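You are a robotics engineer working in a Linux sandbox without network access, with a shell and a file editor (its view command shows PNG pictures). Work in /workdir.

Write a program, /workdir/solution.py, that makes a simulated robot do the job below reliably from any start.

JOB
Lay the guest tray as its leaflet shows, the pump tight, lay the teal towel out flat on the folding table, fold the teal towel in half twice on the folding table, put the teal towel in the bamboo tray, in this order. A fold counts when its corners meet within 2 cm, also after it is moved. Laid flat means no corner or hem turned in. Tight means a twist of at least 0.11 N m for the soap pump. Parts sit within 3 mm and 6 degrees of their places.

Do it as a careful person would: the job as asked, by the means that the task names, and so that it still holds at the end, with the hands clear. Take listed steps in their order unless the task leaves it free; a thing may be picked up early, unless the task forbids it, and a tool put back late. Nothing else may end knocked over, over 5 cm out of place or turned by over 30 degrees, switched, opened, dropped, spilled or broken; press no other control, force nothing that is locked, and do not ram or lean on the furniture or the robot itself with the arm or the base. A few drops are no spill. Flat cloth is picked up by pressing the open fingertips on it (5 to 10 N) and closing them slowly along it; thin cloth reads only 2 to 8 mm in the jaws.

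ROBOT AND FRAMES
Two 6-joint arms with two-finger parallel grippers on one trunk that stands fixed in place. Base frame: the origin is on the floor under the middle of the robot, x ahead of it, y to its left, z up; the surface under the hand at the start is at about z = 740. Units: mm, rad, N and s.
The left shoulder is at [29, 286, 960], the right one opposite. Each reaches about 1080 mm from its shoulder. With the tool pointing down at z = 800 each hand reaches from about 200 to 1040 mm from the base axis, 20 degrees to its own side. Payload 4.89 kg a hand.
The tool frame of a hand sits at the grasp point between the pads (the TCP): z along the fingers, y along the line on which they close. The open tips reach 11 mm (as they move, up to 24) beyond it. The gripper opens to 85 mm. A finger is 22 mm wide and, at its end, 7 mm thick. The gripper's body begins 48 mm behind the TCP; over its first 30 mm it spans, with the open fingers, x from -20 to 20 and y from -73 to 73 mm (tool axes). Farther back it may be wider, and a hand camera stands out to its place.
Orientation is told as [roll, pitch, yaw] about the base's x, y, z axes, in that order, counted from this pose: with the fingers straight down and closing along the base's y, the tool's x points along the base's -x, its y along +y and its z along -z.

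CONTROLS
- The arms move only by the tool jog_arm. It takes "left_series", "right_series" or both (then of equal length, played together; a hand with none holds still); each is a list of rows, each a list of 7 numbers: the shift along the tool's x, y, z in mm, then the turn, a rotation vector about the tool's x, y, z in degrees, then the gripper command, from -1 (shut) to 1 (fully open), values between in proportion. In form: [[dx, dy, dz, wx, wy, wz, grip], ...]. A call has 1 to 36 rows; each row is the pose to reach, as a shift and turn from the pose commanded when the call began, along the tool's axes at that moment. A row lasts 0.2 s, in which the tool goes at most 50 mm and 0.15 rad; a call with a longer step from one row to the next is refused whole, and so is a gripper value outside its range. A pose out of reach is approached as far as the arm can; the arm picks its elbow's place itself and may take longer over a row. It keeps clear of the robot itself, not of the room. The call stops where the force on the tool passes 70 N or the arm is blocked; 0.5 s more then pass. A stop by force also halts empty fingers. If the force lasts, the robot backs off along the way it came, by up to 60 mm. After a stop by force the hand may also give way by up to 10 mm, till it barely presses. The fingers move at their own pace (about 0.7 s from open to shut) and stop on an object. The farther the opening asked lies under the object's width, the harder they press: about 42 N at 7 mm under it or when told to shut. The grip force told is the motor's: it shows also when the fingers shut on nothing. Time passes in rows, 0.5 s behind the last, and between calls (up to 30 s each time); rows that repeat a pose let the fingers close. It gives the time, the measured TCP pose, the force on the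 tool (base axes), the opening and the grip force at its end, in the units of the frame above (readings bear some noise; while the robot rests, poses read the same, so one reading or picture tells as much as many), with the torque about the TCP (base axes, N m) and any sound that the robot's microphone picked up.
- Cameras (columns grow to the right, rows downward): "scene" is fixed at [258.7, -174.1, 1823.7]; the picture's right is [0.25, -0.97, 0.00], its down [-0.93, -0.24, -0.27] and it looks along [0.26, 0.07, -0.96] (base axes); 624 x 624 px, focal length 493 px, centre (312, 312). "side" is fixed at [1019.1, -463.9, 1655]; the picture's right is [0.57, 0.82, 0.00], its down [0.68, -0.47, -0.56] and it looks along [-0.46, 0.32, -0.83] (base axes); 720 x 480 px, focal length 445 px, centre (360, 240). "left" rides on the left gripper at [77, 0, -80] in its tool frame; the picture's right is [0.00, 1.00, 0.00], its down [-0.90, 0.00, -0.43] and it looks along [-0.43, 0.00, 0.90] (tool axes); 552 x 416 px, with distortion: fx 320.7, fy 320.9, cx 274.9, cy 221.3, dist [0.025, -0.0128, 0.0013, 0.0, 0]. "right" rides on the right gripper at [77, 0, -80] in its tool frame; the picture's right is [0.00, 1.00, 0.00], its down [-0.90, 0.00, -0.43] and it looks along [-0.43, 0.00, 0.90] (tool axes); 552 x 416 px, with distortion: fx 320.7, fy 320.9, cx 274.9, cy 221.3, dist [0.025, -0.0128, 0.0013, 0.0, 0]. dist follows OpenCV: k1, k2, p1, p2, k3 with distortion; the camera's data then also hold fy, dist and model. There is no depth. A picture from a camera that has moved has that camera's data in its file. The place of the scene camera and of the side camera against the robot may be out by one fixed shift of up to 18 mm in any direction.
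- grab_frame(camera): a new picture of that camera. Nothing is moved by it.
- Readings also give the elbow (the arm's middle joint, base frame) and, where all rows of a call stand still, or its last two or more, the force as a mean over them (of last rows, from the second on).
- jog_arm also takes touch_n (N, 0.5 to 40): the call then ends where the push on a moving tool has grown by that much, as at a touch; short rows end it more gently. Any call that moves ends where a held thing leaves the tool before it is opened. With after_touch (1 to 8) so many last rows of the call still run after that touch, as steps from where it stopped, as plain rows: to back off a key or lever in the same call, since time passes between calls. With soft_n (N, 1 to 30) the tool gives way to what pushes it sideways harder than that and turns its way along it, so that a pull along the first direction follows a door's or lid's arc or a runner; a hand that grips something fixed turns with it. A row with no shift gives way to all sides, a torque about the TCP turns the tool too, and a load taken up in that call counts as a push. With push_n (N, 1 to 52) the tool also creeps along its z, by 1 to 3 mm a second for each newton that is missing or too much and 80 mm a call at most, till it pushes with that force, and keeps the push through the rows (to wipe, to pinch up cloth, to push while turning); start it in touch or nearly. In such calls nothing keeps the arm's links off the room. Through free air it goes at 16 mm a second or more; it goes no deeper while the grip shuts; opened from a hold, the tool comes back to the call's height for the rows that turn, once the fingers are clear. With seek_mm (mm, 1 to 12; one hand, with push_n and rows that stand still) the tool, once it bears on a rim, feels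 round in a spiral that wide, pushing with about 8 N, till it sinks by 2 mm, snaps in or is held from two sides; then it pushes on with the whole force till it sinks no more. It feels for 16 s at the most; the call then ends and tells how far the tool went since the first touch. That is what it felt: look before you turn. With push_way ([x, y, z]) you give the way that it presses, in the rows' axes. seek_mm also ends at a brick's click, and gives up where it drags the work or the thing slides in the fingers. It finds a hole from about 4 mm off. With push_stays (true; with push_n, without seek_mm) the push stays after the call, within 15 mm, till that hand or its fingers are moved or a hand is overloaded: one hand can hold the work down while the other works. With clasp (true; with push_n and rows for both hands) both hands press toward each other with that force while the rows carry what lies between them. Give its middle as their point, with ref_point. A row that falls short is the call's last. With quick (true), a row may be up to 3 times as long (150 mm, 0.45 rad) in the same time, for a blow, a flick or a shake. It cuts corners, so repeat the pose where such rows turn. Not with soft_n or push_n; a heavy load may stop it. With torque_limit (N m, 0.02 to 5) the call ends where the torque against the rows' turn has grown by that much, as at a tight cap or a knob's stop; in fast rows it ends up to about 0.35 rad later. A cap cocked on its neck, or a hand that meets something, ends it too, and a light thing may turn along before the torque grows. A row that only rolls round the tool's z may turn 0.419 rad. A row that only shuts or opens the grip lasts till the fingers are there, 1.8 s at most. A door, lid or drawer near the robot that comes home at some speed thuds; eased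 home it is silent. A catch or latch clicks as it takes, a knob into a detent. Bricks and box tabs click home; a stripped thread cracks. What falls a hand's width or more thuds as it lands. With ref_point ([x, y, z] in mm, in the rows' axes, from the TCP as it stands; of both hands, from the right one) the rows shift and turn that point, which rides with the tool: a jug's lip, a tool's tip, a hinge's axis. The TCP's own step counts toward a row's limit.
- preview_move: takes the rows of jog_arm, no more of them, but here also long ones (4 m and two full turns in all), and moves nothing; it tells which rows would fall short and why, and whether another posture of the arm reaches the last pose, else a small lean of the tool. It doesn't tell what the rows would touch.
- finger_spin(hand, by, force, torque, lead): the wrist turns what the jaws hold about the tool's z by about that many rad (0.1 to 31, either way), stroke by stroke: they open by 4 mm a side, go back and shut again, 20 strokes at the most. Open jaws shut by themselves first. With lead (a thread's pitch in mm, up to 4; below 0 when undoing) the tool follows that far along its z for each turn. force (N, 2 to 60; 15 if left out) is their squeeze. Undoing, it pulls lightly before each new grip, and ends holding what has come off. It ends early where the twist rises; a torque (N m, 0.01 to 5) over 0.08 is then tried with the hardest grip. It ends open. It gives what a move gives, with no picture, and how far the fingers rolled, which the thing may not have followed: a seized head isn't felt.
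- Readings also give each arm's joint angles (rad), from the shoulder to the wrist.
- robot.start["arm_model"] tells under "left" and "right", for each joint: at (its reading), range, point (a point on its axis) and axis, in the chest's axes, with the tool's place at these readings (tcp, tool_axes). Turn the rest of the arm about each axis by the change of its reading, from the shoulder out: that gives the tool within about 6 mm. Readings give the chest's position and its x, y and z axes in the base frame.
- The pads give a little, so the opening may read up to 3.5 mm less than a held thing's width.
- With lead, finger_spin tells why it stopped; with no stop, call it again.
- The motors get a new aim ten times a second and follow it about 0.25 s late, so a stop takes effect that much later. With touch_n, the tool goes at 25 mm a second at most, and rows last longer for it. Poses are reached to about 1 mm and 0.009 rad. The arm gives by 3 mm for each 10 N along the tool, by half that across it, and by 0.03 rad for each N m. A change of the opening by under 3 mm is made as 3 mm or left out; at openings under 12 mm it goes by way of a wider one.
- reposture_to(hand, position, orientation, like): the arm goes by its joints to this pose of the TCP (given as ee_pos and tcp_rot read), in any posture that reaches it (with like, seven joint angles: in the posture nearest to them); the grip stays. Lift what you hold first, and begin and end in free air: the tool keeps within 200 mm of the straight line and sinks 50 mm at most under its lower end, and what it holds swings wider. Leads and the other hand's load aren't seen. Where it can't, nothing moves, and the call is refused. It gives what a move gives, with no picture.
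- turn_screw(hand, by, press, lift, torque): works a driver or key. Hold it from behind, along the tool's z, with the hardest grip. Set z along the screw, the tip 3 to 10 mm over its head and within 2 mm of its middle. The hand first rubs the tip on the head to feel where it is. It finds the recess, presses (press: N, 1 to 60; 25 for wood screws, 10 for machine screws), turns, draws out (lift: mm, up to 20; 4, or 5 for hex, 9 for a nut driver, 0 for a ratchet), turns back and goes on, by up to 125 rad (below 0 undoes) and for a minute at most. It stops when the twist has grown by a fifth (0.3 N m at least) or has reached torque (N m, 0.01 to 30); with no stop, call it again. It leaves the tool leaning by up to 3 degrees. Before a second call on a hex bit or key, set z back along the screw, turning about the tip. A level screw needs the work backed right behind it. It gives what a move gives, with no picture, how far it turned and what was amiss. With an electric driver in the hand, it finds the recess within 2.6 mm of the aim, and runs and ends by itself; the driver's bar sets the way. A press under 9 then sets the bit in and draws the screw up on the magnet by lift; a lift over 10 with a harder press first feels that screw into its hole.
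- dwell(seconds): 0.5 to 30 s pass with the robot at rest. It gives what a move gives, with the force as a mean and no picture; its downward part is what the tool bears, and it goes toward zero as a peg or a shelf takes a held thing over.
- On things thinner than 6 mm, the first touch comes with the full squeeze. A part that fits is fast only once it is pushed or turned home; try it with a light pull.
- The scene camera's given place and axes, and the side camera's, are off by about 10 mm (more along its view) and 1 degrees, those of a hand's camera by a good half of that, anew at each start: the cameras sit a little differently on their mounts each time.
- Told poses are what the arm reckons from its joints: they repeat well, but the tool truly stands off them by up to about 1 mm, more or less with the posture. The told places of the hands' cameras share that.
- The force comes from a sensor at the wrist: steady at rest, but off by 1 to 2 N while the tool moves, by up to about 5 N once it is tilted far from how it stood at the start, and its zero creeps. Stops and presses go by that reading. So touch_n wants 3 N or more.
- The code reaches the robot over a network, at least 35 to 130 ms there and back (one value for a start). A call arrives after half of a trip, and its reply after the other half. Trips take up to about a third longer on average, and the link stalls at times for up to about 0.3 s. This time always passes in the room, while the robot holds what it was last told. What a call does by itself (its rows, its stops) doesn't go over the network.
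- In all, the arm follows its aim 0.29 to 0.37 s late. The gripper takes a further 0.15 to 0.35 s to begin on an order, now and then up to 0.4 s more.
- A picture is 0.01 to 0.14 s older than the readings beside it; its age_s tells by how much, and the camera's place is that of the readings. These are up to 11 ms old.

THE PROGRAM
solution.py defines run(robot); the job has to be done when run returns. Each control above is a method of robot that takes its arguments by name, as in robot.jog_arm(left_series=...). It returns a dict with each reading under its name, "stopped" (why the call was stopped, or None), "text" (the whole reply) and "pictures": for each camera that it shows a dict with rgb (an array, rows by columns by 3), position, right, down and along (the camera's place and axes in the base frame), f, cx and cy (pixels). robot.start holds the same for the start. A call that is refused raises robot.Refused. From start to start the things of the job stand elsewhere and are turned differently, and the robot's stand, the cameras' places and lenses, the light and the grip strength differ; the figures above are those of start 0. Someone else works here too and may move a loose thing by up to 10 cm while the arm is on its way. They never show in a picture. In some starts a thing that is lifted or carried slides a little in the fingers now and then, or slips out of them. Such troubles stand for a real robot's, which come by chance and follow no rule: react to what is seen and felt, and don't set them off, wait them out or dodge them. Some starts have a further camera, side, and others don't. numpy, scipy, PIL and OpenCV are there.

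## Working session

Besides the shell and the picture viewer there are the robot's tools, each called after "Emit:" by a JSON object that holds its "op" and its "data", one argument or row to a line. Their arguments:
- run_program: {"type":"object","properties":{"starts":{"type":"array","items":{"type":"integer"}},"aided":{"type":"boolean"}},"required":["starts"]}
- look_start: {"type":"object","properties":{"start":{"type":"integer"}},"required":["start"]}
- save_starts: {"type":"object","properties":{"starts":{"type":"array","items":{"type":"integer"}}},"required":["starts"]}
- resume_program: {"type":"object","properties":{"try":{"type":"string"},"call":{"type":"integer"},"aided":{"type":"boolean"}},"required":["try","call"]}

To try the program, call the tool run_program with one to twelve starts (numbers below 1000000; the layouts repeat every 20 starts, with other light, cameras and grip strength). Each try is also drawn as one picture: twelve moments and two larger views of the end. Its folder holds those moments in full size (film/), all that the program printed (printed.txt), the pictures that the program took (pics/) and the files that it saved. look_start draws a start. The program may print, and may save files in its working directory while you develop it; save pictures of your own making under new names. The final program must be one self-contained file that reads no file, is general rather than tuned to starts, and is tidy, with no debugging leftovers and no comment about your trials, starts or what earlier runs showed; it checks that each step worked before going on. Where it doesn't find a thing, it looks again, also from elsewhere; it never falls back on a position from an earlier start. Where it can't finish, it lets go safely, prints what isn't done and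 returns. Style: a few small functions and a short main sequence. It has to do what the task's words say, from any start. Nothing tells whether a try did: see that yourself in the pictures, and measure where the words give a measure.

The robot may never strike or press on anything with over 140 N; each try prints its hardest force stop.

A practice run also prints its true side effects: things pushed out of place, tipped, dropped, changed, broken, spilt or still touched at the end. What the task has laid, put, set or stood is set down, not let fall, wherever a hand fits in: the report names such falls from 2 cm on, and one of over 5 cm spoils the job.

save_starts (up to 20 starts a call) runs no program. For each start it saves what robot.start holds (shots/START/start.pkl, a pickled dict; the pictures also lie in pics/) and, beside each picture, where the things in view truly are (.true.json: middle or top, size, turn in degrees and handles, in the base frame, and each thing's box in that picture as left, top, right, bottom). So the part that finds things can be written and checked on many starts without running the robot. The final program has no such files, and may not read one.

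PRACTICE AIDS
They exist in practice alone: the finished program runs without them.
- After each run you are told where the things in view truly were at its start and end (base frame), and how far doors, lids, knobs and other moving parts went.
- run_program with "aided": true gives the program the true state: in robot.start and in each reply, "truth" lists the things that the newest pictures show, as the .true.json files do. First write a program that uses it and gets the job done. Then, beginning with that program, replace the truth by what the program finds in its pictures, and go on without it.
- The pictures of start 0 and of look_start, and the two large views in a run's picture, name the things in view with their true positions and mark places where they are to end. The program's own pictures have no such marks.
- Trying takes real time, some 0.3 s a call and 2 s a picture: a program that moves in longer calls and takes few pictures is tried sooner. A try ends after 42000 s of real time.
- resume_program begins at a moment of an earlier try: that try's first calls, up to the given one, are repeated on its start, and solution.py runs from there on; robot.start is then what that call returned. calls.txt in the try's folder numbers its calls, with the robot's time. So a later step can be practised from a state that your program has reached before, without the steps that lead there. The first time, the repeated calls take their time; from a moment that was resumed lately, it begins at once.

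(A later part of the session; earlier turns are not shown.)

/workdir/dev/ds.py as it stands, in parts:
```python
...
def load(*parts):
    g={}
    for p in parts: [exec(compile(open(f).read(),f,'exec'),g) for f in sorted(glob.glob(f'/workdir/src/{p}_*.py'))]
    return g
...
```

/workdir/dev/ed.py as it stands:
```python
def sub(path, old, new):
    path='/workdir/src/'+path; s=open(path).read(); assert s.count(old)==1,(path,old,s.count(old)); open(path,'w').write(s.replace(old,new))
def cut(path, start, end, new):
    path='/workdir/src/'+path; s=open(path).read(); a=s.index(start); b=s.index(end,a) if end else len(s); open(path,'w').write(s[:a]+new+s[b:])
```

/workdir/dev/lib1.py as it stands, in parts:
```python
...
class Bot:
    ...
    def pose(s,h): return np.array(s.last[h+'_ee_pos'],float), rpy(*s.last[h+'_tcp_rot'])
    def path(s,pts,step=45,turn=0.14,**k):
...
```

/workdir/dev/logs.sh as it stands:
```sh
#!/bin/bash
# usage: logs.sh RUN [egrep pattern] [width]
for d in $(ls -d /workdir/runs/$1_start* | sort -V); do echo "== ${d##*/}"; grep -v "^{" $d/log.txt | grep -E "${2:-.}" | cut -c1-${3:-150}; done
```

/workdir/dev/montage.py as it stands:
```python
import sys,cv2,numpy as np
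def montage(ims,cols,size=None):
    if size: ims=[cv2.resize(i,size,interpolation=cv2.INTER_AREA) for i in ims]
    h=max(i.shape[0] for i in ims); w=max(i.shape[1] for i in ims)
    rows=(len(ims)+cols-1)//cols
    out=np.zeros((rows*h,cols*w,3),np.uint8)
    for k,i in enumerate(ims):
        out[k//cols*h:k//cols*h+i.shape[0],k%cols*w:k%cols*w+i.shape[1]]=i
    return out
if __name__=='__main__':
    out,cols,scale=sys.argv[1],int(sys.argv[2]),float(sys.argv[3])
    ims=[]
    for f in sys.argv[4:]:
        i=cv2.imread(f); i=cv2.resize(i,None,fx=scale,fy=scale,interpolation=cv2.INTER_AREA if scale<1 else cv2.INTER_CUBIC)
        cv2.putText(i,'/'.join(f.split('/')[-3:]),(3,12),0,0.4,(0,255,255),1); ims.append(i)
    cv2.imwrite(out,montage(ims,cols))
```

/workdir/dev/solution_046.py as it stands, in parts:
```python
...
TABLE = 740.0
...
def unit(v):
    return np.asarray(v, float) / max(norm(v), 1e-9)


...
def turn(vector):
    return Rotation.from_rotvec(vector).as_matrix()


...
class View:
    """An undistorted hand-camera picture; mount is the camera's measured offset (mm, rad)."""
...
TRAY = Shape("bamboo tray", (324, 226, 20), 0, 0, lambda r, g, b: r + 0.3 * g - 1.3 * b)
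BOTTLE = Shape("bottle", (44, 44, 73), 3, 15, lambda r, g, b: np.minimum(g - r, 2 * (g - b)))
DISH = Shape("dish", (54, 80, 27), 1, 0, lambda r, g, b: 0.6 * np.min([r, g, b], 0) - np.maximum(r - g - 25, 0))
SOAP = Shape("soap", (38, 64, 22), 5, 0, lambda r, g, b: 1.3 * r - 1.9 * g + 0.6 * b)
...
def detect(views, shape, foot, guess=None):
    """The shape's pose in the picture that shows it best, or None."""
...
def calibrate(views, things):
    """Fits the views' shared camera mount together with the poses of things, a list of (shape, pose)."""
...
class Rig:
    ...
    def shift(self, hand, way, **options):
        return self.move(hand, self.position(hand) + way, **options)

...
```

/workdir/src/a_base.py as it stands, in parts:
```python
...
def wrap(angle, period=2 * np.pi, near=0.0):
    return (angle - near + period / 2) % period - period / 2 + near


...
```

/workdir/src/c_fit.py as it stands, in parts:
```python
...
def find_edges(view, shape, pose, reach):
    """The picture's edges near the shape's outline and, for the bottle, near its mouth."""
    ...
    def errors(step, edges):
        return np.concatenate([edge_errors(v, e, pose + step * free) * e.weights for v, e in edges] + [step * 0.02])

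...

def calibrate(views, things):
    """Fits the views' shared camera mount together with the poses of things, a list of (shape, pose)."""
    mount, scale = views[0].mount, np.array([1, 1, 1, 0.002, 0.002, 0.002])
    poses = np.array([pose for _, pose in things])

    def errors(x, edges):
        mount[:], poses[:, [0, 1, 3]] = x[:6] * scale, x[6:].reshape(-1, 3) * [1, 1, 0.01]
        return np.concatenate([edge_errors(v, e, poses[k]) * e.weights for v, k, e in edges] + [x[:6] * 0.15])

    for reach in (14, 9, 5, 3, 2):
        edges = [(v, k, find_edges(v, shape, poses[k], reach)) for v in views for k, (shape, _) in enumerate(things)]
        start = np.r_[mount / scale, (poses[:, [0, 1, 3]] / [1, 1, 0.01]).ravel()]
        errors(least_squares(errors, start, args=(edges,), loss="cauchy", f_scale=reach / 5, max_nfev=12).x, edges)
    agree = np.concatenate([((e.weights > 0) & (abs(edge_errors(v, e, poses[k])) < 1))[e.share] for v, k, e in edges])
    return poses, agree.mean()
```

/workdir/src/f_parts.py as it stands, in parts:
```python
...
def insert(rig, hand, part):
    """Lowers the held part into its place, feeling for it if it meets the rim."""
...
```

Emit:
{"op": "run_program", "data": {
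  "starts": [1100,1101,1102,1103,1104,1105,1106,1107,1116,1119],
  "aided": true
}}

```text
start 1100: the program ran to its end; ended at 722 s after 350 calls; force stops 0; side effects: none; picture: runs/047_start1100/film.png
truly, at the start (base frame, mm): bamboo tray middle [556.0, -456.0, 750.0], turned -100.0 degrees; square soap bottle middle [571.0, 256.0, 788.0], turned -95.0 degrees; soap dish middle [483.0, 228.0, 757.0], turned -95.0 degrees; guest soap middle [406.0, 235.0, 755.0], turned -95.0 degrees; soap pump middle [556.0, 187.0, 801.0], turned -95.0 degrees; teal towel middle [594.0, -110.0, 764.0], its own corners [[611.0, -95.0, 743.0], [705.0, -64.0, 754.0], [593.0, -188.0, 782.0], [456.0, -43.0, 743.0]], 24% lying open; folding table top [740.0, -330.0, 740.0], turned -90.0 degrees; bamboo tray top [511.0, -448.0, 745.0], turned -100.0 degrees; soap things tray middle [488.0, 228.0, 773.0], turned -95.0 degrees; guest tray leaflet middle [886.0, -125.0, 873.0], turned -100.0 degrees
truly, at the end (base frame, mm): bamboo tray middle [557.0, -456.0, 750.0], turned -100.0 degrees; square soap bottle middle [676.0, -416.0, 789.0], turned -102.0 degrees; soap dish middle [658.0, -517.0, 758.0], turned -100.0 degrees; guest soap middle [658.0, -516.0, 778.0], turned -101.0 degrees; soap pump middle [668.0, -414.0, 818.0], turned -101.0 degrees; teal towel middle [511.0, -452.0, 757.0], its own corners [[465.0, -361.0, 760.0], [454.0, -362.0, 757.0], [453.0, -364.0, 748.0], [462.0, -372.0, 767.0]], 27% lying open; folding table top [740.0, -330.0, 740.0], turned -90.0 degrees; bamboo tray top [511.0, -448.0, 745.0], turned -100.0 degrees
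The job is done.

start 1101: the program ran to its end; ended at 1969 s after 880 calls; force stops 0; side effects: none; picture: runs/047_start1101/film.png
truly, at the start (base frame, mm): bamboo tray middle [641.0, -248.0, 750.0], turned -90.0 degrees; square soap bottle middle [674.0, 443.0, 788.0], turned -90.0 degrees; soap dish middle [589.0, 408.0, 757.0], turned -90.0 degrees; guest soap middle [512.0, 407.0, 755.0], turned -90.0 degrees; soap pump middle [465.0, 342.0, 769.0], turned 43.0 degrees; teal towel middle [681.0, 30.0, 764.0], its own corners [[700.0, 43.0, 743.0], [793.0, 69.0, 751.0], [671.0, -39.0, 763.0], [541.0, 83.0, 743.0]], 23% lying open; folding table top [840.0, -180.0, 740.0], turned -90.0 degrees; bamboo tray top [595.0, -248.0, 745.0], turned -90.0 degrees; soap things tray middle [594.0, 408.0, 773.0], turned -90.0 degrees
truly, at the end (base frame, mm): bamboo tray middle [639.0, -247.0, 750.0], turned -90.0 degrees; square soap bottle middle [751.0, -187.0, 789.0], turned -1.0 degrees; soap dish middle [750.0, -289.0, 758.0], turned -90.0 degrees; guest soap middle [750.0, -290.0, 778.0], turned -90.0 degrees; soap pump middle [743.0, -186.0, 818.0], turned -93.0 degrees; teal towel middle [599.0, -261.0, 758.0], its own corners [[532.0, -186.0, 748.0], [535.0, -181.0, 757.0], [540.0, -177.0, 762.0], [532.0, -189.0, 771.0]], 25% lying open; folding table top [840.0, -180.0, 740.0], turned -90.0 degrees; bamboo tray top [593.0, -246.0, 745.0], turned -90.0 degrees
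Trouble: stopped in row 3 (left hand): the held thing left the tool; the commanded pose is now the measured one
Trouble: stopped in row 3 (right hand): the held thing left the tool; the commanded pose is now the measured one
Trouble: the towel's corners do not meet
Trouble: the towel's corners do not meet
Trouble: the towel's corners do not meet
Trouble: the fingers did not get the cloth
The job is done.

start 1102: the program ran to its end; ended at 1319 s after 563 calls; force stops 0; side effects: none; picture: runs/047_start1102/film.png
truly, at the start (base frame, mm): bamboo tray middle [547.0, -249.0, 750.0], turned -95.0 degrees; square soap bottle middle [566.0, 396.0, 788.0], turned -83.0 degrees; soap dish middle [485.0, 351.0, 757.0], turned -83.0 degrees; guest soap middle [409.0, 342.0, 755.0], turned -83.0 degrees; soap pump middle [566.0, 325.0, 801.0], turned -83.0 degrees; teal towel middle [536.0, 60.0, 761.0], its own corners [[554.0, 64.0, 743.0], [656.0, 66.0, 754.0], [503.0, 94.0, 779.0], [408.0, 151.0, 743.0]], 24% lying open; folding table top [740.0, -230.0, 740.0], turned -90.0 degrees; bamboo tray top [501.0, -245.0, 745.0], turned -95.0 degrees; soap things tray middle [490.0, 351.0, 773.0], turned -83.0 degrees; guest tray leaflet middle [906.0, -19.0, 873.0], turned -87.0 degrees
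truly, at the end (base frame, mm): bamboo tray middle [547.0, -249.0, 750.0], turned -95.0 degrees; square soap bottle middle [663.0, -200.0, 789.0], turned -97.0 degrees; soap dish middle [653.0, -301.0, 758.0], turned -95.0 degrees; guest soap middle [652.0, -301.0, 778.0], turned -95.0 degrees; soap pump middle [654.0, -199.0, 818.0], turned -95.0 degrees; teal towel middle [498.0, -256.0, 757.0], its own corners [[433.0, -174.0, 753.0], [436.0, -179.0, 748.0], [426.0, -188.0, 767.0], [435.0, -172.0, 759.0]], 26% lying open; folding table top [740.0, -230.0, 740.0], turned -90.0 degrees; bamboo tray top [501.0, -245.0, 745.0], turned -95.0 degrees
Trouble: the fingers did not close on the thing
Trouble: the towel's corners do not meet
Trouble: the fingers did not get the cloth
The job is done.

start 1103: the program ran to its end; ended at 1017 s after 429 calls; force stops 0; side effects: none; picture: runs/047_start1103/film.png
truly, at the start (base frame, mm): bamboo tray middle [552.0, -538.0, 750.0], turned -103.0 degrees; square soap bottle middle [579.0, 249.0, 788.0], turned -88.0 degrees; soap dish middle [495.0, 212.0, 757.0], turned -88.0 degrees; guest soap middle [418.0, 209.0, 755.0], turned -88.0 degrees; soap pump middle [561.0, 100.0, 751.0], turned -106.0 degrees; teal towel middle [532.0, -57.0, 761.0], its own corners [[549.0, -54.0, 743.0], [646.0, -55.0, 751.0], [513.0, -11.0, 774.0], [406.0, 32.0, 743.0]], 25% lying open; folding table top [740.0, -380.0, 740.0], turned -90.0 degrees; bamboo tray top [507.0, -527.0, 745.0], turned -103.0 degrees; soap things tray middle [500.0, 212.0, 773.0], turned -88.0 degrees; guest tray leaflet middle [938.0, -193.0, 873.0], turned -93.0 degrees
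truly, at the end (base frame, mm): bamboo tray middle [552.0, -538.0, 750.0], turned -103.0 degrees; square soap bottle middle [674.0, -504.0, 789.0], turned -105.0 degrees; soap dish middle [650.0, -603.0, 758.0], turned -103.0 degrees; guest soap middle [651.0, -603.0, 778.0], turned -103.0 degrees; soap pump middle [665.0, -502.0, 818.0], turned -103.0 degrees; teal towel middle [504.0, -541.0, 757.0], its own corners [[457.0, -451.0, 760.0], [445.0, -461.0, 766.0], [453.0, -453.0, 748.0], [451.0, -451.0, 755.0]], 27% lying open; folding table top [740.0, -380.0, 740.0], turned -90.0 degrees; bamboo tray top [507.0, -527.0, 745.0], turned -103.0 degrees
Trouble: the towel's corners do not meet
The job is done.

start 1104: the program ran to its end; ended at 751 s after 363 calls; force stops 0; side effects: none; picture: runs/047_start1104/film.png
truly, at the start (base frame, mm): bamboo tray middle [552.0, -265.0, 750.0], turned -95.0 degrees; square soap bottle middle [580.0, 321.0, 788.0], turned -94.0 degrees; soap dish middle [493.0, 292.0, 757.0], turned -94.0 degrees; guest soap middle [416.0, 297.0, 755.0], turned -94.0 degrees; soap pump middle [390.0, 370.0, 764.0], turned -37.0 degrees; teal towel middle [578.0, 13.0, 764.0], its own corners [[597.0, 23.0, 743.0], [695.0, 42.0, 754.0], [600.0, -65.0, 788.0], [443.0, 81.0, 743.0]], 23% lying open; folding table top [740.0, -280.0, 740.0], turned -90.0 degrees; bamboo tray top [506.0, -261.0, 745.0], turned -95.0 degrees; soap things tray middle [498.0, 291.0, 773.0], turned -94.0 degrees; guest tray leaflet middle [872.0, -69.0, 873.0], turned -84.0 degrees
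truly, at the end (base frame, mm): bamboo tray middle [553.0, -264.0, 750.0], turned -95.0 degrees; square soap bottle middle [669.0, -214.0, 789.0], turned -97.0 degrees; soap dish middle [660.0, -316.0, 758.0], turned -95.0 degrees; guest soap middle [660.0, -315.0, 778.0], turned -96.0 degrees; soap pump middle [661.0, -213.0, 818.0], turned -97.0 degrees; teal towel middle [505.0, -263.0, 757.0], its own corners [[447.0, -185.0, 762.0], [449.0, -179.0, 758.0], [442.0, -177.0, 748.0], [451.0, -183.0, 767.0]], 26% lying open; folding table top [740.0, -280.0, 740.0], turned -90.0 degrees; bamboo tray top [507.0, -260.0, 745.0], turned -95.0 degrees
The job is done.

start 1105: the program ran to its end; ended at 694 s after 329 calls; force stops 0; side effects: none; picture: runs/047_start1105/film.png
truly, at the start (base frame, mm): bamboo tray middle [512.0, -409.0, 750.0], turned -72.0 degrees; square soap bottle middle [516.0, 247.0, 788.0], turned -89.0 degrees; soap dish middle [432.0, 211.0, 757.0], turned -89.0 degrees; guest soap middle [355.0, 209.0, 755.0], turned -89.0 degrees; soap pump middle [440.0, 295.0, 752.0], turned -165.0 degrees; teal towel middle [503.0, -156.0, 763.0], its own corners [[525.0, -144.0, 743.0], [618.0, -119.0, 754.0], [506.0, -240.0, 768.0], [369.0, -94.0, 743.0]], 24% lying open; folding table top [690.0, -380.0, 740.0], turned -90.0 degrees; bamboo tray top [469.0, -423.0, 745.0], turned -72.0 degrees; soap things tray middle [437.0, 211.0, 773.0], turned -89.0 degrees; guest tray leaflet middle [879.0, -168.0, 873.0], turned -81.0 degrees
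truly, at the end (base frame, mm): bamboo tray middle [514.0, -409.0, 750.0], turned -72.0 degrees; square soap bottle middle [600.0, -318.0, 789.0], turned -74.0 degrees; soap dish middle [632.0, -414.0, 758.0], turned -71.0 degrees; guest soap middle [633.0, -412.0, 778.0], turned -71.0 degrees; soap pump middle [592.0, -321.0, 818.0], turned -71.0 degrees; teal towel middle [482.0, -429.0, 757.0], its own corners [[396.0, -376.0, 762.0], [392.0, -375.0, 754.0], [392.0, -378.0, 748.0], [395.0, -385.0, 767.0]], 26% lying open; folding table top [690.0, -380.0, 740.0], turned -90.0 degrees; bamboo tray top [470.0, -424.0, 745.0], turned -72.0 degrees
The job is done.

start 1106: the program ran to its end; ended at 1519 s after 616 calls; force stops 0; side effects: none; picture: runs/047_start1106/film.png
truly, at the start (base frame, mm): bamboo tray middle [458.0, -281.0, 750.0], turned -67.0 degrees; square soap bottle middle [471.0, 373.0, 788.0], turned -90.0 degrees; soap dish middle [386.0, 338.0, 757.0], turned -90.0 degrees; guest soap middle [309.0, 337.0, 755.0], turned -90.0 degrees; soap pump middle [463.0, 303.0, 801.0], turned -90.0 degrees; teal towel middle [455.0, 84.0, 761.0], its own corners [[472.0, 89.0, 743.0], [575.0, 89.0, 754.0], [423.0, 119.0, 780.0], [326.0, 177.0, 743.0]], 24% lying open; folding table top [640.0, -230.0, 740.0], turned -90.0 degrees; bamboo tray top [416.0, -299.0, 745.0], turned -67.0 degrees; guest tray leaflet middle [772.0, -28.0, 873.0], turned -91.0 degrees; soap things tray middle [391.0, 338.0, 773.0], turned -90.0 degrees
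truly, at the end (base frame, mm): bamboo tray middle [458.0, -281.0, 750.0], turned -67.0 degrees; square soap bottle middle [536.0, -182.0, 789.0], turned -69.0 degrees; soap dish middle [576.0, -276.0, 758.0], turned -67.0 degrees; guest soap middle [575.0, -276.0, 778.0], turned -67.0 degrees; soap pump middle [528.0, -185.0, 818.0], turned -68.0 degrees; teal towel middle [427.0, -302.0, 758.0], its own corners [[332.0, -263.0, 749.0], [338.0, -252.0, 756.0], [334.0, -258.0, 759.0], [338.0, -263.0, 767.0]], 26% lying open; folding table top [640.0, -230.0, 740.0], turned -90.0 degrees; bamboo tray top [416.0, -299.0, 745.0], turned -67.0 degrees
Trouble: the towel's corners do not meet
Trouble: the towel's corners do not meet
Trouble: the towel's corners do not meet
The job is done.

start 1107: the program ran to its end; ended at 273 s after 192 calls; force stops 0; side effects: none; picture: runs/047_start1107/film.png
truly, at the start (base frame, mm): bamboo tray middle [614.0, -280.0, 750.0], turned -68.0 degrees; square soap bottle middle [618.0, 335.0, 788.0], turned -89.0 degrees; soap dish middle [534.0, 298.0, 757.0], turned -89.0 degrees; guest soap middle [457.0, 296.0, 755.0], turned -89.0 degrees; soap pump middle [612.0, 265.0, 801.0], turned -89.0 degrees; teal towel middle [600.0, 35.0, 762.0], its own corners [[620.0, 43.0, 743.0], [718.0, 52.0, 752.0], [549.0, 69.0, 784.0], [472.0, 116.0, 743.0]], 23% lying open; folding table top [790.0, -280.0, 740.0], turned -90.0 degrees; bamboo tray top [572.0, -297.0, 745.0], turned -68.0 degrees; soap things tray middle [539.0, 298.0, 773.0], turned -89.0 degrees
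truly, at the end (base frame, mm): bamboo tray middle [614.0, -280.0, 750.0], turned -68.0 degrees; square soap bottle middle [618.0, 335.0, 788.0], turned -89.0 degrees; soap dish middle [534.0, 298.0, 757.0], turned -89.0 degrees; guest soap middle [457.0, 296.0, 755.0], turned -89.0 degrees; soap pump middle [612.0, 265.0, 801.0], turned -89.0 degrees; teal towel middle [600.0, 35.0, 762.0], its own corners [[620.0, 43.0, 743.0], [718.0, 52.0, 752.0], [549.0, 69.0, 784.0], [472.0, 116.0, 743.0]], 23% lying open; folding table top [790.0, -280.0, 740.0], turned -90.0 degrees; bamboo tray top [572.0, -297.0, 745.0], turned -68.0 degrees
Trouble: the left camera's pictures do not agree
Trouble: the left camera's pictures do not agree
Trouble: the left camera's pictures do not agree
Trouble: the left camera's pictures do not agree
Trouble: the left camera's pictures do not agree
Not done: finding the things; the bottle in its pocket; the pump tight on the bottle; the dish in its pocket; the soap in the dish; the towel folded and in the tray

start 1116: the program ran to its end; ended at 2577 s after 1174 calls; force stops 0; side effects: none; picture: runs/047_start1116/film.png
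truly, at the start (base frame, mm): bamboo tray middle [517.0, -446.0, 750.0], turned -74.0 degrees; square soap bottle middle [520.0, 291.0, 788.0], turned -93.0 degrees; soap dish middle [434.0, 260.0, 757.0], turned -93.0 degrees; guest soap middle [357.0, 263.0, 755.0], turned -93.0 degrees; soap pump middle [367.0, 316.0, 770.0], turned -70.0 degrees; teal towel middle [491.0, 14.0, 761.0], its own corners [[510.0, 18.0, 742.0], [611.0, 30.0, 755.0], [455.0, 44.0, 780.0], [359.0, 92.0, 743.0]], 24% lying open; folding table top [690.0, -280.0, 740.0], turned -90.0 degrees; bamboo tray top [473.0, -459.0, 745.0], turned -74.0 degrees; soap things tray middle [439.0, 260.0, 773.0], turned -93.0 degrees; guest tray leaflet middle [871.0, -71.0, 873.0], turned -89.0 degrees
truly, at the end (base frame, mm): bamboo tray middle [516.0, -444.0, 750.0], turned -75.0 degrees; square soap bottle middle [608.0, -358.0, 789.0], turned -77.0 degrees; soap dish middle [634.0, -457.0, 758.0], turned -75.0 degrees; guest soap middle [634.0, -456.0, 778.0], turned -75.0 degrees; soap pump middle [599.0, -359.0, 818.0], turned -77.0 degrees; teal towel middle [477.0, -471.0, 757.0], its own corners [[387.0, -419.0, 748.0], [388.0, -428.0, 768.0], [390.0, -415.0, 761.0], [389.0, -417.0, 755.0]], 26% lying open; folding table top [690.0, -280.0, 740.0], turned -90.0 degrees; bamboo tray top [471.0, -456.0, 745.0], turned -75.0 degrees
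Trouble: stopped in row 3 (right hand): the held thing left the tool; the commanded pose is now the measured one
Trouble: stopped in row 3 (right hand): the held thing left the tool; the commanded pose is now the measured one
Trouble: the fingers did not get the cloth
Trouble: the towel's corners do not meet
Trouble: the towel's corners do not meet
Trouble: the towel's corners do not meet
The job is done.

start 1119: the program ran to its end; ended at 2623 s after 1040 calls; force stops 0; side effects: none; picture: runs/047_start1119/film.png
truly, at the start (base frame, mm): bamboo tray middle [551.0, -213.0, 750.0], turned -85.0 degrees; square soap bottle middle [567.0, 448.0, 788.0], turned -88.0 degrees; soap dish middle [484.0, 410.0, 757.0], turned -88.0 degrees; guest soap middle [407.0, 407.0, 755.0], turned -88.0 degrees; soap pump middle [542.0, 305.0, 751.0], turned -101.0 degrees; teal towel middle [599.0, 98.0, 764.0], its own corners [[618.0, 108.0, 743.0], [713.0, 125.0, 752.0], [582.0, 28.0, 769.0], [469.0, 178.0, 743.0]], 24% lying open; folding table top [740.0, -180.0, 740.0], turned -90.0 degrees; bamboo tray top [505.0, -217.0, 745.0], turned -85.0 degrees; soap things tray middle [489.0, 410.0, 773.0], turned -88.0 degrees; guest tray leaflet middle [872.0, 30.0, 873.0], turned -88.0 degrees
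truly, at the end (base frame, mm): bamboo tray middle [549.0, -207.0, 750.0], turned -89.0 degrees; square soap bottle middle [659.0, -146.0, 789.0], turned -91.0 degrees; soap dish middle [660.0, -248.0, 758.0], turned -88.0 degrees; guest soap middle [658.0, -247.0, 778.0], turned -90.0 degrees; soap pump middle [650.0, -146.0, 818.0], turned -90.0 degrees; teal towel middle [496.0, -218.0, 757.0], its own corners [[428.0, -155.0, 769.0], [417.0, -150.0, 751.0], [422.0, -145.0, 754.0], [422.0, -146.0, 760.0]], 25% lying open; folding table top [740.0, -180.0, 740.0], turned -90.0 degrees; bamboo tray top [503.0, -208.0, 745.0], turned -89.0 degrees
Trouble: stopped in row 1 (left hand): the held thing left the tool; the commanded pose is now the measured one
Trouble: the towel's corners do not meet
Trouble: the towel's corners do not meet
Trouble: the towel's corners do not meet
Trouble: the towel's corners do not meet
Trouble: the towel's corners do not meet
The job is done.
```

```bash
cd /workdir; dev/logs.sh 047 "PAT|spout [-0-9]" 150 | grep -v "held spout"; cat runs/047_start1107/log.txt | cut -c1-160
```

```text
== 047_start1100
 256.2 spout -2.2
 674.4 PAT before xy 14.2 xyz 22.5 [[0, 0, 0], [1, 2, 8], [11, 2, 12], [10, -9, 18]] 780.0
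 683.5 PAT corner 759 xy 12.7 xyz 22.6 [[0, 0, 0], [1, 2, 8], [11, 2, 12], [10, -7, 19]] 779.0
 692.6 PAT hem 759 xy 12.7 xyz 23.4 [[0, 0, 0], [1, 2, 9], [12, 3, 12], [10, -7, 20]] 779.0
 701.4 PAT middle 757 xy 12.7 xyz 23.4 [[0, 0, 0], [1, 2, 9], [12, 2, 12], [10, -7, 20]] 779.0
 710.0 PAT bulge 758 xy 12.7 xyz 23.4 [[0, 0, 0], [1, 2, 9], [12, 3, 12], [10, -7, 20]] 779.0
 719.2 PAT spine 757 xy 12.8 xyz 22.5 [[0, 0, 0], [1, 2, 9], [12, 3, 12], [9, -8, 19]] 774.0
== 047_start1101
 627.8 spout -3.69
1920.8 PAT before xy 11.4 xyz 26.5 [[0, 0, 0], [3, 5, 9], [7, 9, 15], [5, 1, 26]] 782.0
1929.9 PAT corner 759 xy 11.4 xyz 25.4 [[0, 0, 0], [3, 5, 9], [7, 9, 14], [4, 2, 25]] 782.0
1938.7 PAT hem 758 xy 12.0 xyz 24.4 [[0, 0, 0], [3, 5, 9], [8, 9, 15], [4, 2, 24]] 782.0
1947.5 PAT middle 757 xy 12.0 xyz 24.4 [[0, 0, 0], [3, 5, 9], [8, 9, 14], [4, 1, 24]] 782.0
1956.5 PAT bulge 758 xy 11.3 xyz 25.3 [[0, 0, 0], [3, 4, 9], [8, 8, 14], [4, 0, 25]] 782.0
1965.7 PAT spine 757 xy 14.4 xyz 23.2 [[0, 0, 0], [3, 5, 9], [8, 9, 14], [0, -3, 23]] 782.0
== 047_start1102
 314.1 spout -0.45
1267.3 PAT before xy 12.6 xyz 21.5 [[0, 0, 0], [-2, 5, 5], [-1, 6, 11], [-5, -6, 20]] 783.0
1276.9 PAT corner 758 xy 13.0 xyz 20.8 [[0, 0, 0], [-2, 5, 5], [-1, 6, 11], [-6, -6, 19]] 783.0
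1286.6 PAT hem 759 xy 13.0 xyz 20.5 [[0, 0, 0], [-2, 5, 5], [0, 6, 11], [-5, -6, 19]] 783.0
1296.0 PAT middle 757 xy 14.3 xyz 21.1 [[0, 0, 0], [-2, 5, 5], [0, 6, 11], [-6, -7, 19]] 783.0
1305.4 PAT bulge 758 xy 14.3 xyz 21.1 [[0, 0, 0], [-2, 5, 5], [0, 6, 11], [-6, -7, 19]] 777.0
1315.3 PAT spine 757 xy 18.4 xyz 23.3 [[0, 0, 0], [-3, 5, 5], [-1, 7, 11], [-10, -9, 19]] 777.0
== 047_start1103
 410.7 spout -0.45
 967.2 PAT before xy 13.5 xyz 20.9 [[0, 0, 0], [-2, 1, 7], [5, 2, 12], [-5, -7, 19]] 781.0
 976.8 PAT corner 758 xy 12.8 xyz 19.6 [[0, 0, 0], [-1, 2, 7], [5, 2, 12], [-5, -6, 18]] 781.0
 986.0 PAT hem 759 xy 12.8 xyz 19.6 [[0, 0, 0], [-1, 2, 7], [5, 2, 12], [-5, -6, 18]] 781.0
 995.3 PAT middle 757 xy 12.8 xyz 19.9 [[0, 0, 0], [-2, 1, 7], [4, 2, 12], [-6, -6, 18]] 781.0
1004.6 PAT bulge 758 xy 12.8 xyz 19.9 [[0, 0, 0], [-2, 2, 7], [4, 2, 12], [-6, -6, 18]] 777.0
1014.5 PAT spine 757 xy 15.6 xyz 21.3 [[0, 0, 0], [-2, 2, 7], [4, 2, 12], [-8, -8, 18]] 778.0
== 047_start1104
 327.3 spout -3.35
 701.5 PAT before xy 12.2 xyz 23.4 [[0, 0, 0], [6, -4, 11], [5, -10, 15], [10, -7, 20]] 782.0
 710.7 PAT corner 758 xy 11.7 xyz 22.3 [[0, 0, 0], [7, -3, 11], [5, -10, 15], [10, -6, 19]] 781.0
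 720.3 PAT hem 758 xy 11.2 xyz 21.9 [[0, 0, 0], [7, -3, 11], [5, -10, 15], [9, -6, 19]] 781.0
 729.2 PAT middle 757 xy 11.4 xyz 22.2 [[0, 0, 0], [7, -3, 11], [5, -10, 15], [9, -7, 19]] 781.0
 738.6 PAT bulge 757 xy 11.4 xyz 22.2 [[0, 0, 0], [7, -3, 11], [5, -10, 15], [9, -7, 19]] 781.0
 748.0 PAT spine 758 xy 10.8 xyz 21.9 [[0, 0, 0], [7, -2, 10], [5, -8, 14], [9, -6, 19]] 777.0
== 047_start1105
 312.7 spout 0.77
 646.5 PAT before xy 9.8 xyz 20.3 [[0, 0, 0], [0, 3, 5], [4, 1, 14], [4, -6, 19]] 778.0
 655.5 PAT corner 758 xy 8.9 xyz 20.0 [[0, 0, 0], [0, 3, 6], [4, 2, 14], [4, -5, 19]] 777.0
 663.9 PAT hem 758 xy 8.1 xyz 19.8 [[0, 0, 0], [0, 3, 6], [4, 2, 14], [4, -4, 19]] 777.0
 672.9 PAT middle 757 xy 8.1 xyz 19.8 [[0, 0, 0], [0, 3, 6], [4, 2, 14], [4, -4, 19]] 777.0
 681.8 PAT bulge 757 xy 8.9 xyz 20.0 [[0, 0, 0], [0, 3, 6], [4, 1, 14], [4, -5, 19]] 777.0
 691.0 PAT spine 757 xy 10.4 xyz 20.5 [[0, 0, 0], [0, 3, 6], [4, 2, 14], [3, -7, 19]] 774.0
== 047_start1106
 272.4 spout -1.85
1469.9 PAT before xy 13.4 xyz 18.8 [[0, 0, 0], [6, 12, 8], [2, 5, 10], [8, 1, 17]] 781.0
1479.2 PAT corner 758 xy 12.5 xyz 19.4 [[0, 0, 0], [6, 11, 7], [2, 5, 11], [7, 2, 18]] 781.0
1488.1 PAT hem 758 xy 13.4 xyz 19.5 [[0, 0, 0], [6, 12, 7], [2, 6, 10], [7, 3, 18]] 781.0
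1497.4 PAT middle 757 xy 13.4 xyz 19.4 [[0, 0, 0], [6, 12, 7], [2, 6, 11], [7, 2, 18]] 781.0
1506.8 PAT bulge 758 xy 13.4 xyz 19.4 [[0, 0, 0], [6, 12, 7], [2, 6, 10], [7, 2, 18]] 781.0
1515.9 PAT spine 757 xy 12.5 xyz 19.0 [[0, 0, 0], [6, 11, 7], [2, 5, 10], [6, 0, 18]] 781.0
== 047_start1107
== 047_start1116
 467.7 spout 3.57
 947.6 spout 85.62
1184.6 spout -2.61
2527.1 PAT before xy 8.0 xyz 22.8 [[0, 0, 0], [2, 2, 9], [3, 3, 15], [3, -5, 22]] 781.0
2536.6 PAT corner 759 xy 9.0 xyz 21.8 [[0, 0, 0], [2, 2, 8], [3, 4, 14], [3, -5, 21]] 780.0
2545.9 PAT hem 758 xy 9.0 xyz 20.8 [[0, 0, 0], [2, 2, 7], [3, 4, 13], [3, -5, 20]] 779.0
2555.2 PAT middle 757 xy 9.0 xyz 20.8 [[0, 0, 0], [2, 2, 7], [3, 4, 13], [3, -5, 20]] 778.0
2564.5 PAT bulge 758 xy 10.0 xyz 21.1 [[0, 0, 0], [2, 2, 7], [3, 4, 13], [3, -6, 20]] 777.0
2574.0 PAT spine 758 xy 13.2 xyz 22.0 [[0, 0, 0], [2, 2, 7], [3, 4, 13], [1, -9, 20]] 776.0
== 047_start1119
 469.6 spout -2.11
2573.3 PAT before xy 13.0 xyz 21.4 [[0, 0, 0], [5, 5, 3], [5, 4, 9], [12, -5, 17]] 782.0
2582.8 PAT corner 758 xy 13.0 xyz 21.4 [[0, 0, 0], [5, 4, 3], [5, 3, 9], [12, -5, 17]] 782.0
2591.7 PAT hem 758 xy 13.0 xyz 21.4 [[0, 0, 0], [5, 4, 3], [5, 4, 9], [12, -5, 17]] 782.0
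2600.8 PAT middle 757 xy 12.1 xyz 21.7 [[0, 0, 0], [5, 4, 3], [5, 4, 9], [11, -5, 18]] 781.0
2609.8 PAT bulge 757 xy 12.1 xyz 20.9 [[0, 0, 0], [5, 4, 3], [6, 4, 9], [11, -5, 17]] 780.0
2619.8 PAT spine 757 xy 12.1 xyz 21.7 [[0, 0, 0], [5, 5, 3], [5, 4, 9], [11, -5, 18]] 779.0
  23.1 calibration right 1.0 [1.87, 3.04, -1.51, 14.14, -3.37, 0.96] 1
  41.9 calibration left 0.36 [-13.83, 8.24, 0.43, 25.13, 15.0, 107.95] 3
  41.9 trouble survey Trouble("the left camera's pictures do not agree") 
  79.0 calibration right 1.0 [1.19, 2.68, -1.73, 13.28, -0.64, -3.83] 1
  98.1 calibration left 0.42 [-12.35, 10.52, 1.44, 27.54, 76.12, -131.4] 3
  98.1 trouble survey Trouble("the left camera's pictures do not agree") 
 131.7 calibration right 1.0 [1.55, 2.51, -1.76, 12.99, -2.74, -0.01] 1
 151.6 calibration left 0.33 [-12.46, 9.64, 0.87, 32.64, 4.94, 124.44] 3
 151.6 trouble survey Trouble("the left camera's pictures do not agree") 
 186.1 calibration right 1.0 [1.26, 2.46, -1.79, 12.64, -1.39, -2.68] 1
 205.1 calibration left 0.33 [-12.82, 8.27, 1.26, 28.92, 5.19, 135.62] 3
 205.1 trouble survey Trouble("the left camera's pictures do not agree") 
 238.3 calibration right 1.0 [2.15, 2.35, -1.68, 12.47, -4.6, 2.03] 1
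 257.2 calibration left 0.4 [-12.95, 11.34, 1.4, 32.1, 76.21, -117.38] 3
 257.2 trouble survey Trouble("the left camera's pictures do not agree") 
```

```bash
cd /workdir/dev; cat > /tmp/v.py <<'EOF'
import glob,cv2,sys
sys.path.insert(0,'/workdir/dev')
from montage import montage
ims=[cv2.resize(cv2.imread(f),None,fx=.75,fy=.75) for f in sorted(glob.glob('/workdir/runs/047_start1107/pics/*_left.png'))[1:9]]
ims+=[cv2.resize(cv2.imread(f),None,fx=.75,fy=.75) for f in sorted(glob.glob('/workdir/runs/047_start1107/pics/*_right.png'))[1:2]]
cv2.imwrite('/workdir/view/m.png',montage(ims,3))
EOF
python3 /tmp/v.py
```

```text
(no output)
```

View /workdir/view/m.png

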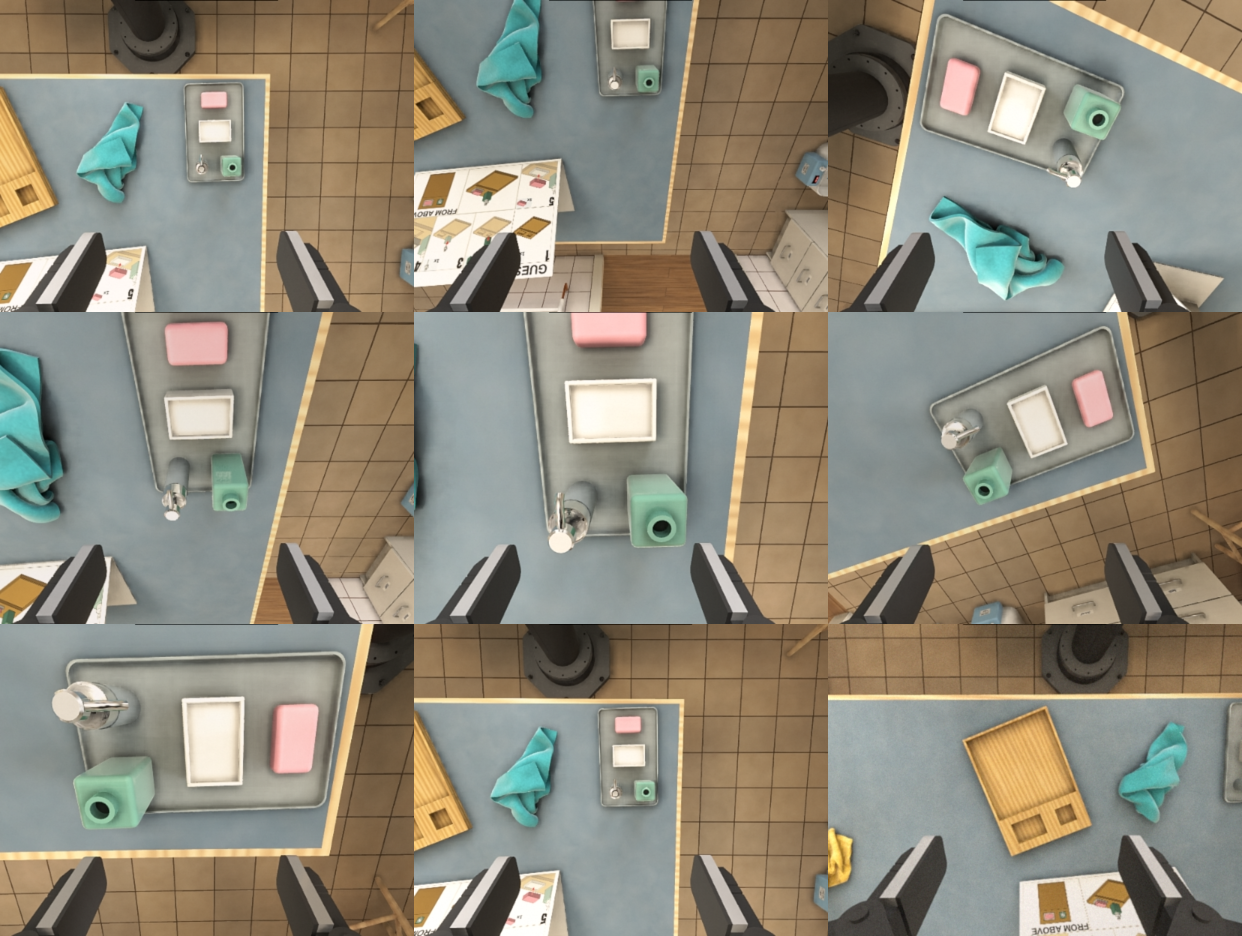

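```bash
cd /workdir/dev
cat > t_cal2.py <<'EOF'
import sys,glob,json,os,pickle,re,time
import ds
g=ds.load('a','b','c'); globals().update(g)
from PIL import Image
from multiprocessing import Pool
def pics(run,cam):
    out=[]
    for f in sorted(glob.glob(f'{run}/pics/*_{cam}.json'),key=lambda f:int(os.path.basename(f).split('_')[0])):
        d=json.load(open(f)); d['file']=f[:-5]+'.png'; out.append(d)
    return out
def mk(d,mount,shift):
    d=dict(d); d['rgb']=np.array(Image.open(d['file']).convert('RGB'))
    axes=np.c_[d['right'],d['down'],d['along']]
    d['position']=np.array(d['position'])+axes@shift[:3]; axes=axes@turn(shift[3:])
    d['right'],d['down'],d['along']=axes.T
    return View(d,mount)
def job(a):
    run,hand,seed,size=a
    r=np.random.default_rng(seed); shift=np.r_[unit(r.normal(size=3))*size,unit(r.normal(size=3))*size*0.001]
    P=pics(run,hand); mount=np.zeros(6)
    over=[mk(d,mount,shift) for d in P[1:3]]; V=[mk(d,mount,shift) for d in P[3:8]]
    shapes=[TRAY] if hand=='right' else [BOTTLE,DISH,SOAP]
    poses=[detect(over,s,TABLE+4*(s is not TRAY)) for s in shapes]
    found=[(s,detect(V[1:2],s,TABLE+4*(s is not TRAY),p)) for s,p in zip(shapes,poses)]
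    found=[(s,p) for s,p in found if p is not None]
    if not found: return a,0,mount,None,0,sum(p is not None for p in poses),0
    t=time.process_time(); ps,share=calibrate(V,found)
    return a,share,mount+shift,ps,len(found),sum(p is not None for p in poses),time.process_time()-t
if __name__=='__main__':
    runs=sorted(glob.glob('/workdir/runs/04[3467]_start*'))
    jobs=[(r,h,k,size) for k,r in enumerate(runs) for h in ('left','right') for size in (0,10,18)]
    with Pool(os.cpu_count()) as p: R=p.map(job,jobs)
    pickle.dump(R,open(sys.argv[1],'wb'))
    for h in ('left','right'):
        for size in (0,10,18):
            X=[x for x in R if x[0][1]==h and x[0][3]==size]
            bad=[x for x in X if x[1]<0.45 or norm(x[2][3:])>0.08]
            print(h,size,'n',len(X),'bad',[(x[0][0].split('/')[-1],round(x[1],2),x[4],x[5]) for x in bad],'low shares',np.round(np.sort([x[1] for x in X if not any(x is b for b in bad)])[:6],2),'time %.1f'%np.mean([x[6] for x in X]))
EOF
nproc; OMP_NUM_THREADS=1 timeout 560 python3 t_cal2.py /tmp/cal_old.pkl
```

```text
2
left 0 n 46 bad [('044_start4', np.float64(0.39), 1, 1), ('046_start238', np.float64(0.45), 3, 3), ('047_start1107', np.float64(0.36), 3, 3)] low shares [0.58 0.61 0.71 0.72 0.72 0.73] time 0.4
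left 10 n 46 bad [('043_start193', np.float64(0.38), 3, 3), ('043_start199', np.float64(0.39), 3, 3), ('044_start4', np.float64(0.37), 1, 2), ('046_start233', np.float64(0.39), 3, 3), ('047_start1107', np.float64(0.37), 2, 3), ('047_start1119', np.float64(0.21), 2, 3)] low shares [0.45 0.52 0.53 0.58 0.61 0.72] time 0.4
left 18 n 46 bad [('043_start138', np.float64(0.34), 2, 3), ('043_start193', np.float64(0.38), 3, 3), ('043_start195', np.float64(0.43), 2, 3), ('043_start199', np.float64(0.39), 3, 3), ('044_start1001', np.float64(0.39), 3, 3), ('044_start1003', np.float64(0.39), 3, 3), ('044_start4', np.float64(0.38), 1, 2), ('046_start230', np.float64(0.42), 3, 3), ('046_start232', np.float64(0.37), 3, 3), ('046_start233', np.float64(0.36), 3, 3), ('046_start236', np.float64(0.33), 3, 3), ('046_start237', np.float64(0.41), 3, 3), ('046_start238', np.float64(0.34), 2, 3), ('047_start1101', np.float64(0.38), 3, 3), ('047_start1102', np.float64(0.41), 3, 3), ('047_start1103', np.float64(0.36), 3, 3), ('047_start1104', np.float64(0.41), 3, 3), ('047_start1105', np.float64(0.38), 3, 3), ('047_start1107', np.float64(0.32), 2, 3), ('047_start1116', np.float64(0.36), 3, 3), ('047_start1119', np.float64(0.14), 1, 3)] low shares [0.45 0.47 0.5  0.51 0.54 0.56] time 0.5
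right 0 n 46 bad [('044_start4', 0, 0, 1)] low shares [0.97 1.   1.   1.   1.   1.  ] time 0.1
right 10 n 46 bad [('043_start138', np.float64(0.63), 1, 1), ('044_start4', 0, 0, 1), ('046_start231', np.float64(0.68), 1, 1), ('047_start1119', np.float64(0.51), 1, 1)] low shares [0.96 1.   1.   1.   1.   1.  ] time 0.1
right 18 n 46 bad [('043_start138', np.float64(0.61), 1, 1), ('043_start193', np.float64(0.61), 1, 1), ('043_start4', np.float64(0.85), 1, 1), ('044_start4', 0, 0, 1), ('044_start9', np.float64(0.57), 1, 1), ('046_start231', np.float64(0.34), 1, 1), ('046_start234', np.float64(0.6), 1, 1), ('047_start1101', np.float64(0.54), 1, 1), ('047_start1104', np.float64(0.49), 1, 1), ('047_start1116', np.float64(0.68), 1, 1), ('047_start1119', np.float64(0.43), 1, 1)] low shares [0.54 0.55 0.65 1.   1.   1.  ] time 0.1
```

```bash
cd /workdir/dev; cat > /tmp/p2.py <<'EOF'
from ed import *
sub('c_fit.py','''def calibrate(views, things):''','''def seeming_pose(view, shape, pose):
    """Where one picture of a camera that is not yet measured shows a thing that stands near pose, or None."""
    seen = detect([view], shape, pose[2], pose)
    if seen is not None and norm(seen[:2] - pose[:2]) < 70:
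        return np.r_[seen[:3], wrap(seen[3], np.pi / 2, pose[3])]


def calibrate(views, things):''')
sub('c_fit.py','''    for reach in (14, 9, 5, 3, 2):
        edges = [(v, k, find_edges(v, shape, poses[k], reach)) for v in views for k, (shape, _) in enumerate(things)]
        start = np.r_[mount / scale, (poses[:, [0, 1, 3]] / [1, 1, 0.01]).ravel()]
        errors(least_squares(errors, start, args=(edges,), loss="cauchy", f_scale=reach / 5, max_nfev=12).x, edges)
''','''    def adjust(edges, tolerance):
        start = np.r_[mount / scale, (poses[:, [0, 1, 3]] / [1, 1, 0.01]).ravel()]
        errors(least_squares(errors, start, args=(edges,), loss="cauchy", f_scale=tolerance, max_nfev=12).x, edges)

    seen = [(v, k, seeming_pose(v, *thing)) for v in views for k, thing in enumerate(things)]
    adjust([(v, k, find_edges(v, things[k][0], pose, 8)) for v, k, pose in seen if pose is not None], 12)
    for reach in (14, 9, 5, 3, 2):
        edges = [(v, k, find_edges(v, shape, poses[k], reach)) for v in views for k, (shape, _) in enumerate(things)]
        adjust(edges, reach / 5)
''')
EOF
PYTHONPATH=. python3 /tmp/p2.py; sed -i 's/round(x\[1\],2)/round(float(x[1]),2)/' t_cal2.py; OMP_NUM_THREADS=1 timeout 570 python3 t_cal2.py /tmp/cal_new.pkl
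```

```text
left 0 n 46 bad [('044_start4', 0.36, 1, 1), ('046_start238', 0.44, 3, 3)] low shares [0.59 0.61 0.71 0.72 0.72 0.73] time 1.0
left 10 n 46 bad [('044_start4', 0.4, 1, 2), ('046_start238', 0.46, 2, 3), ('047_start1119', 0.42, 2, 3)] low shares [0.6  0.62 0.7  0.72 0.72 0.72] time 1.2
left 18 n 46 bad [('044_start4', 0.4, 1, 2), ('046_start238', 0.5, 2, 3), ('047_start1119', 0.19, 1, 3)] low shares [0.56 0.58 0.61 0.61 0.64 0.72] time 1.5
right 0 n 46 bad [('043_start4', 0.85, 1, 1), ('044_start4', 0.0, 0, 1)] low shares [1. 1. 1. 1. 1. 1.] time 0.2
right 10 n 46 bad [('043_start4', 0.85, 1, 1), ('044_start4', 0.0, 0, 1)] low shares [1. 1. 1. 1. 1. 1.] time 0.2
right 18 n 46 bad [('043_start4', 0.85, 1, 1), ('044_start4', 0.0, 0, 1), ('047_start1104', 0.44, 1, 1), ('047_start1119', 0.45, 1, 1)] low shares [1. 1. 1. 1. 1. 1.] time 0.2
```

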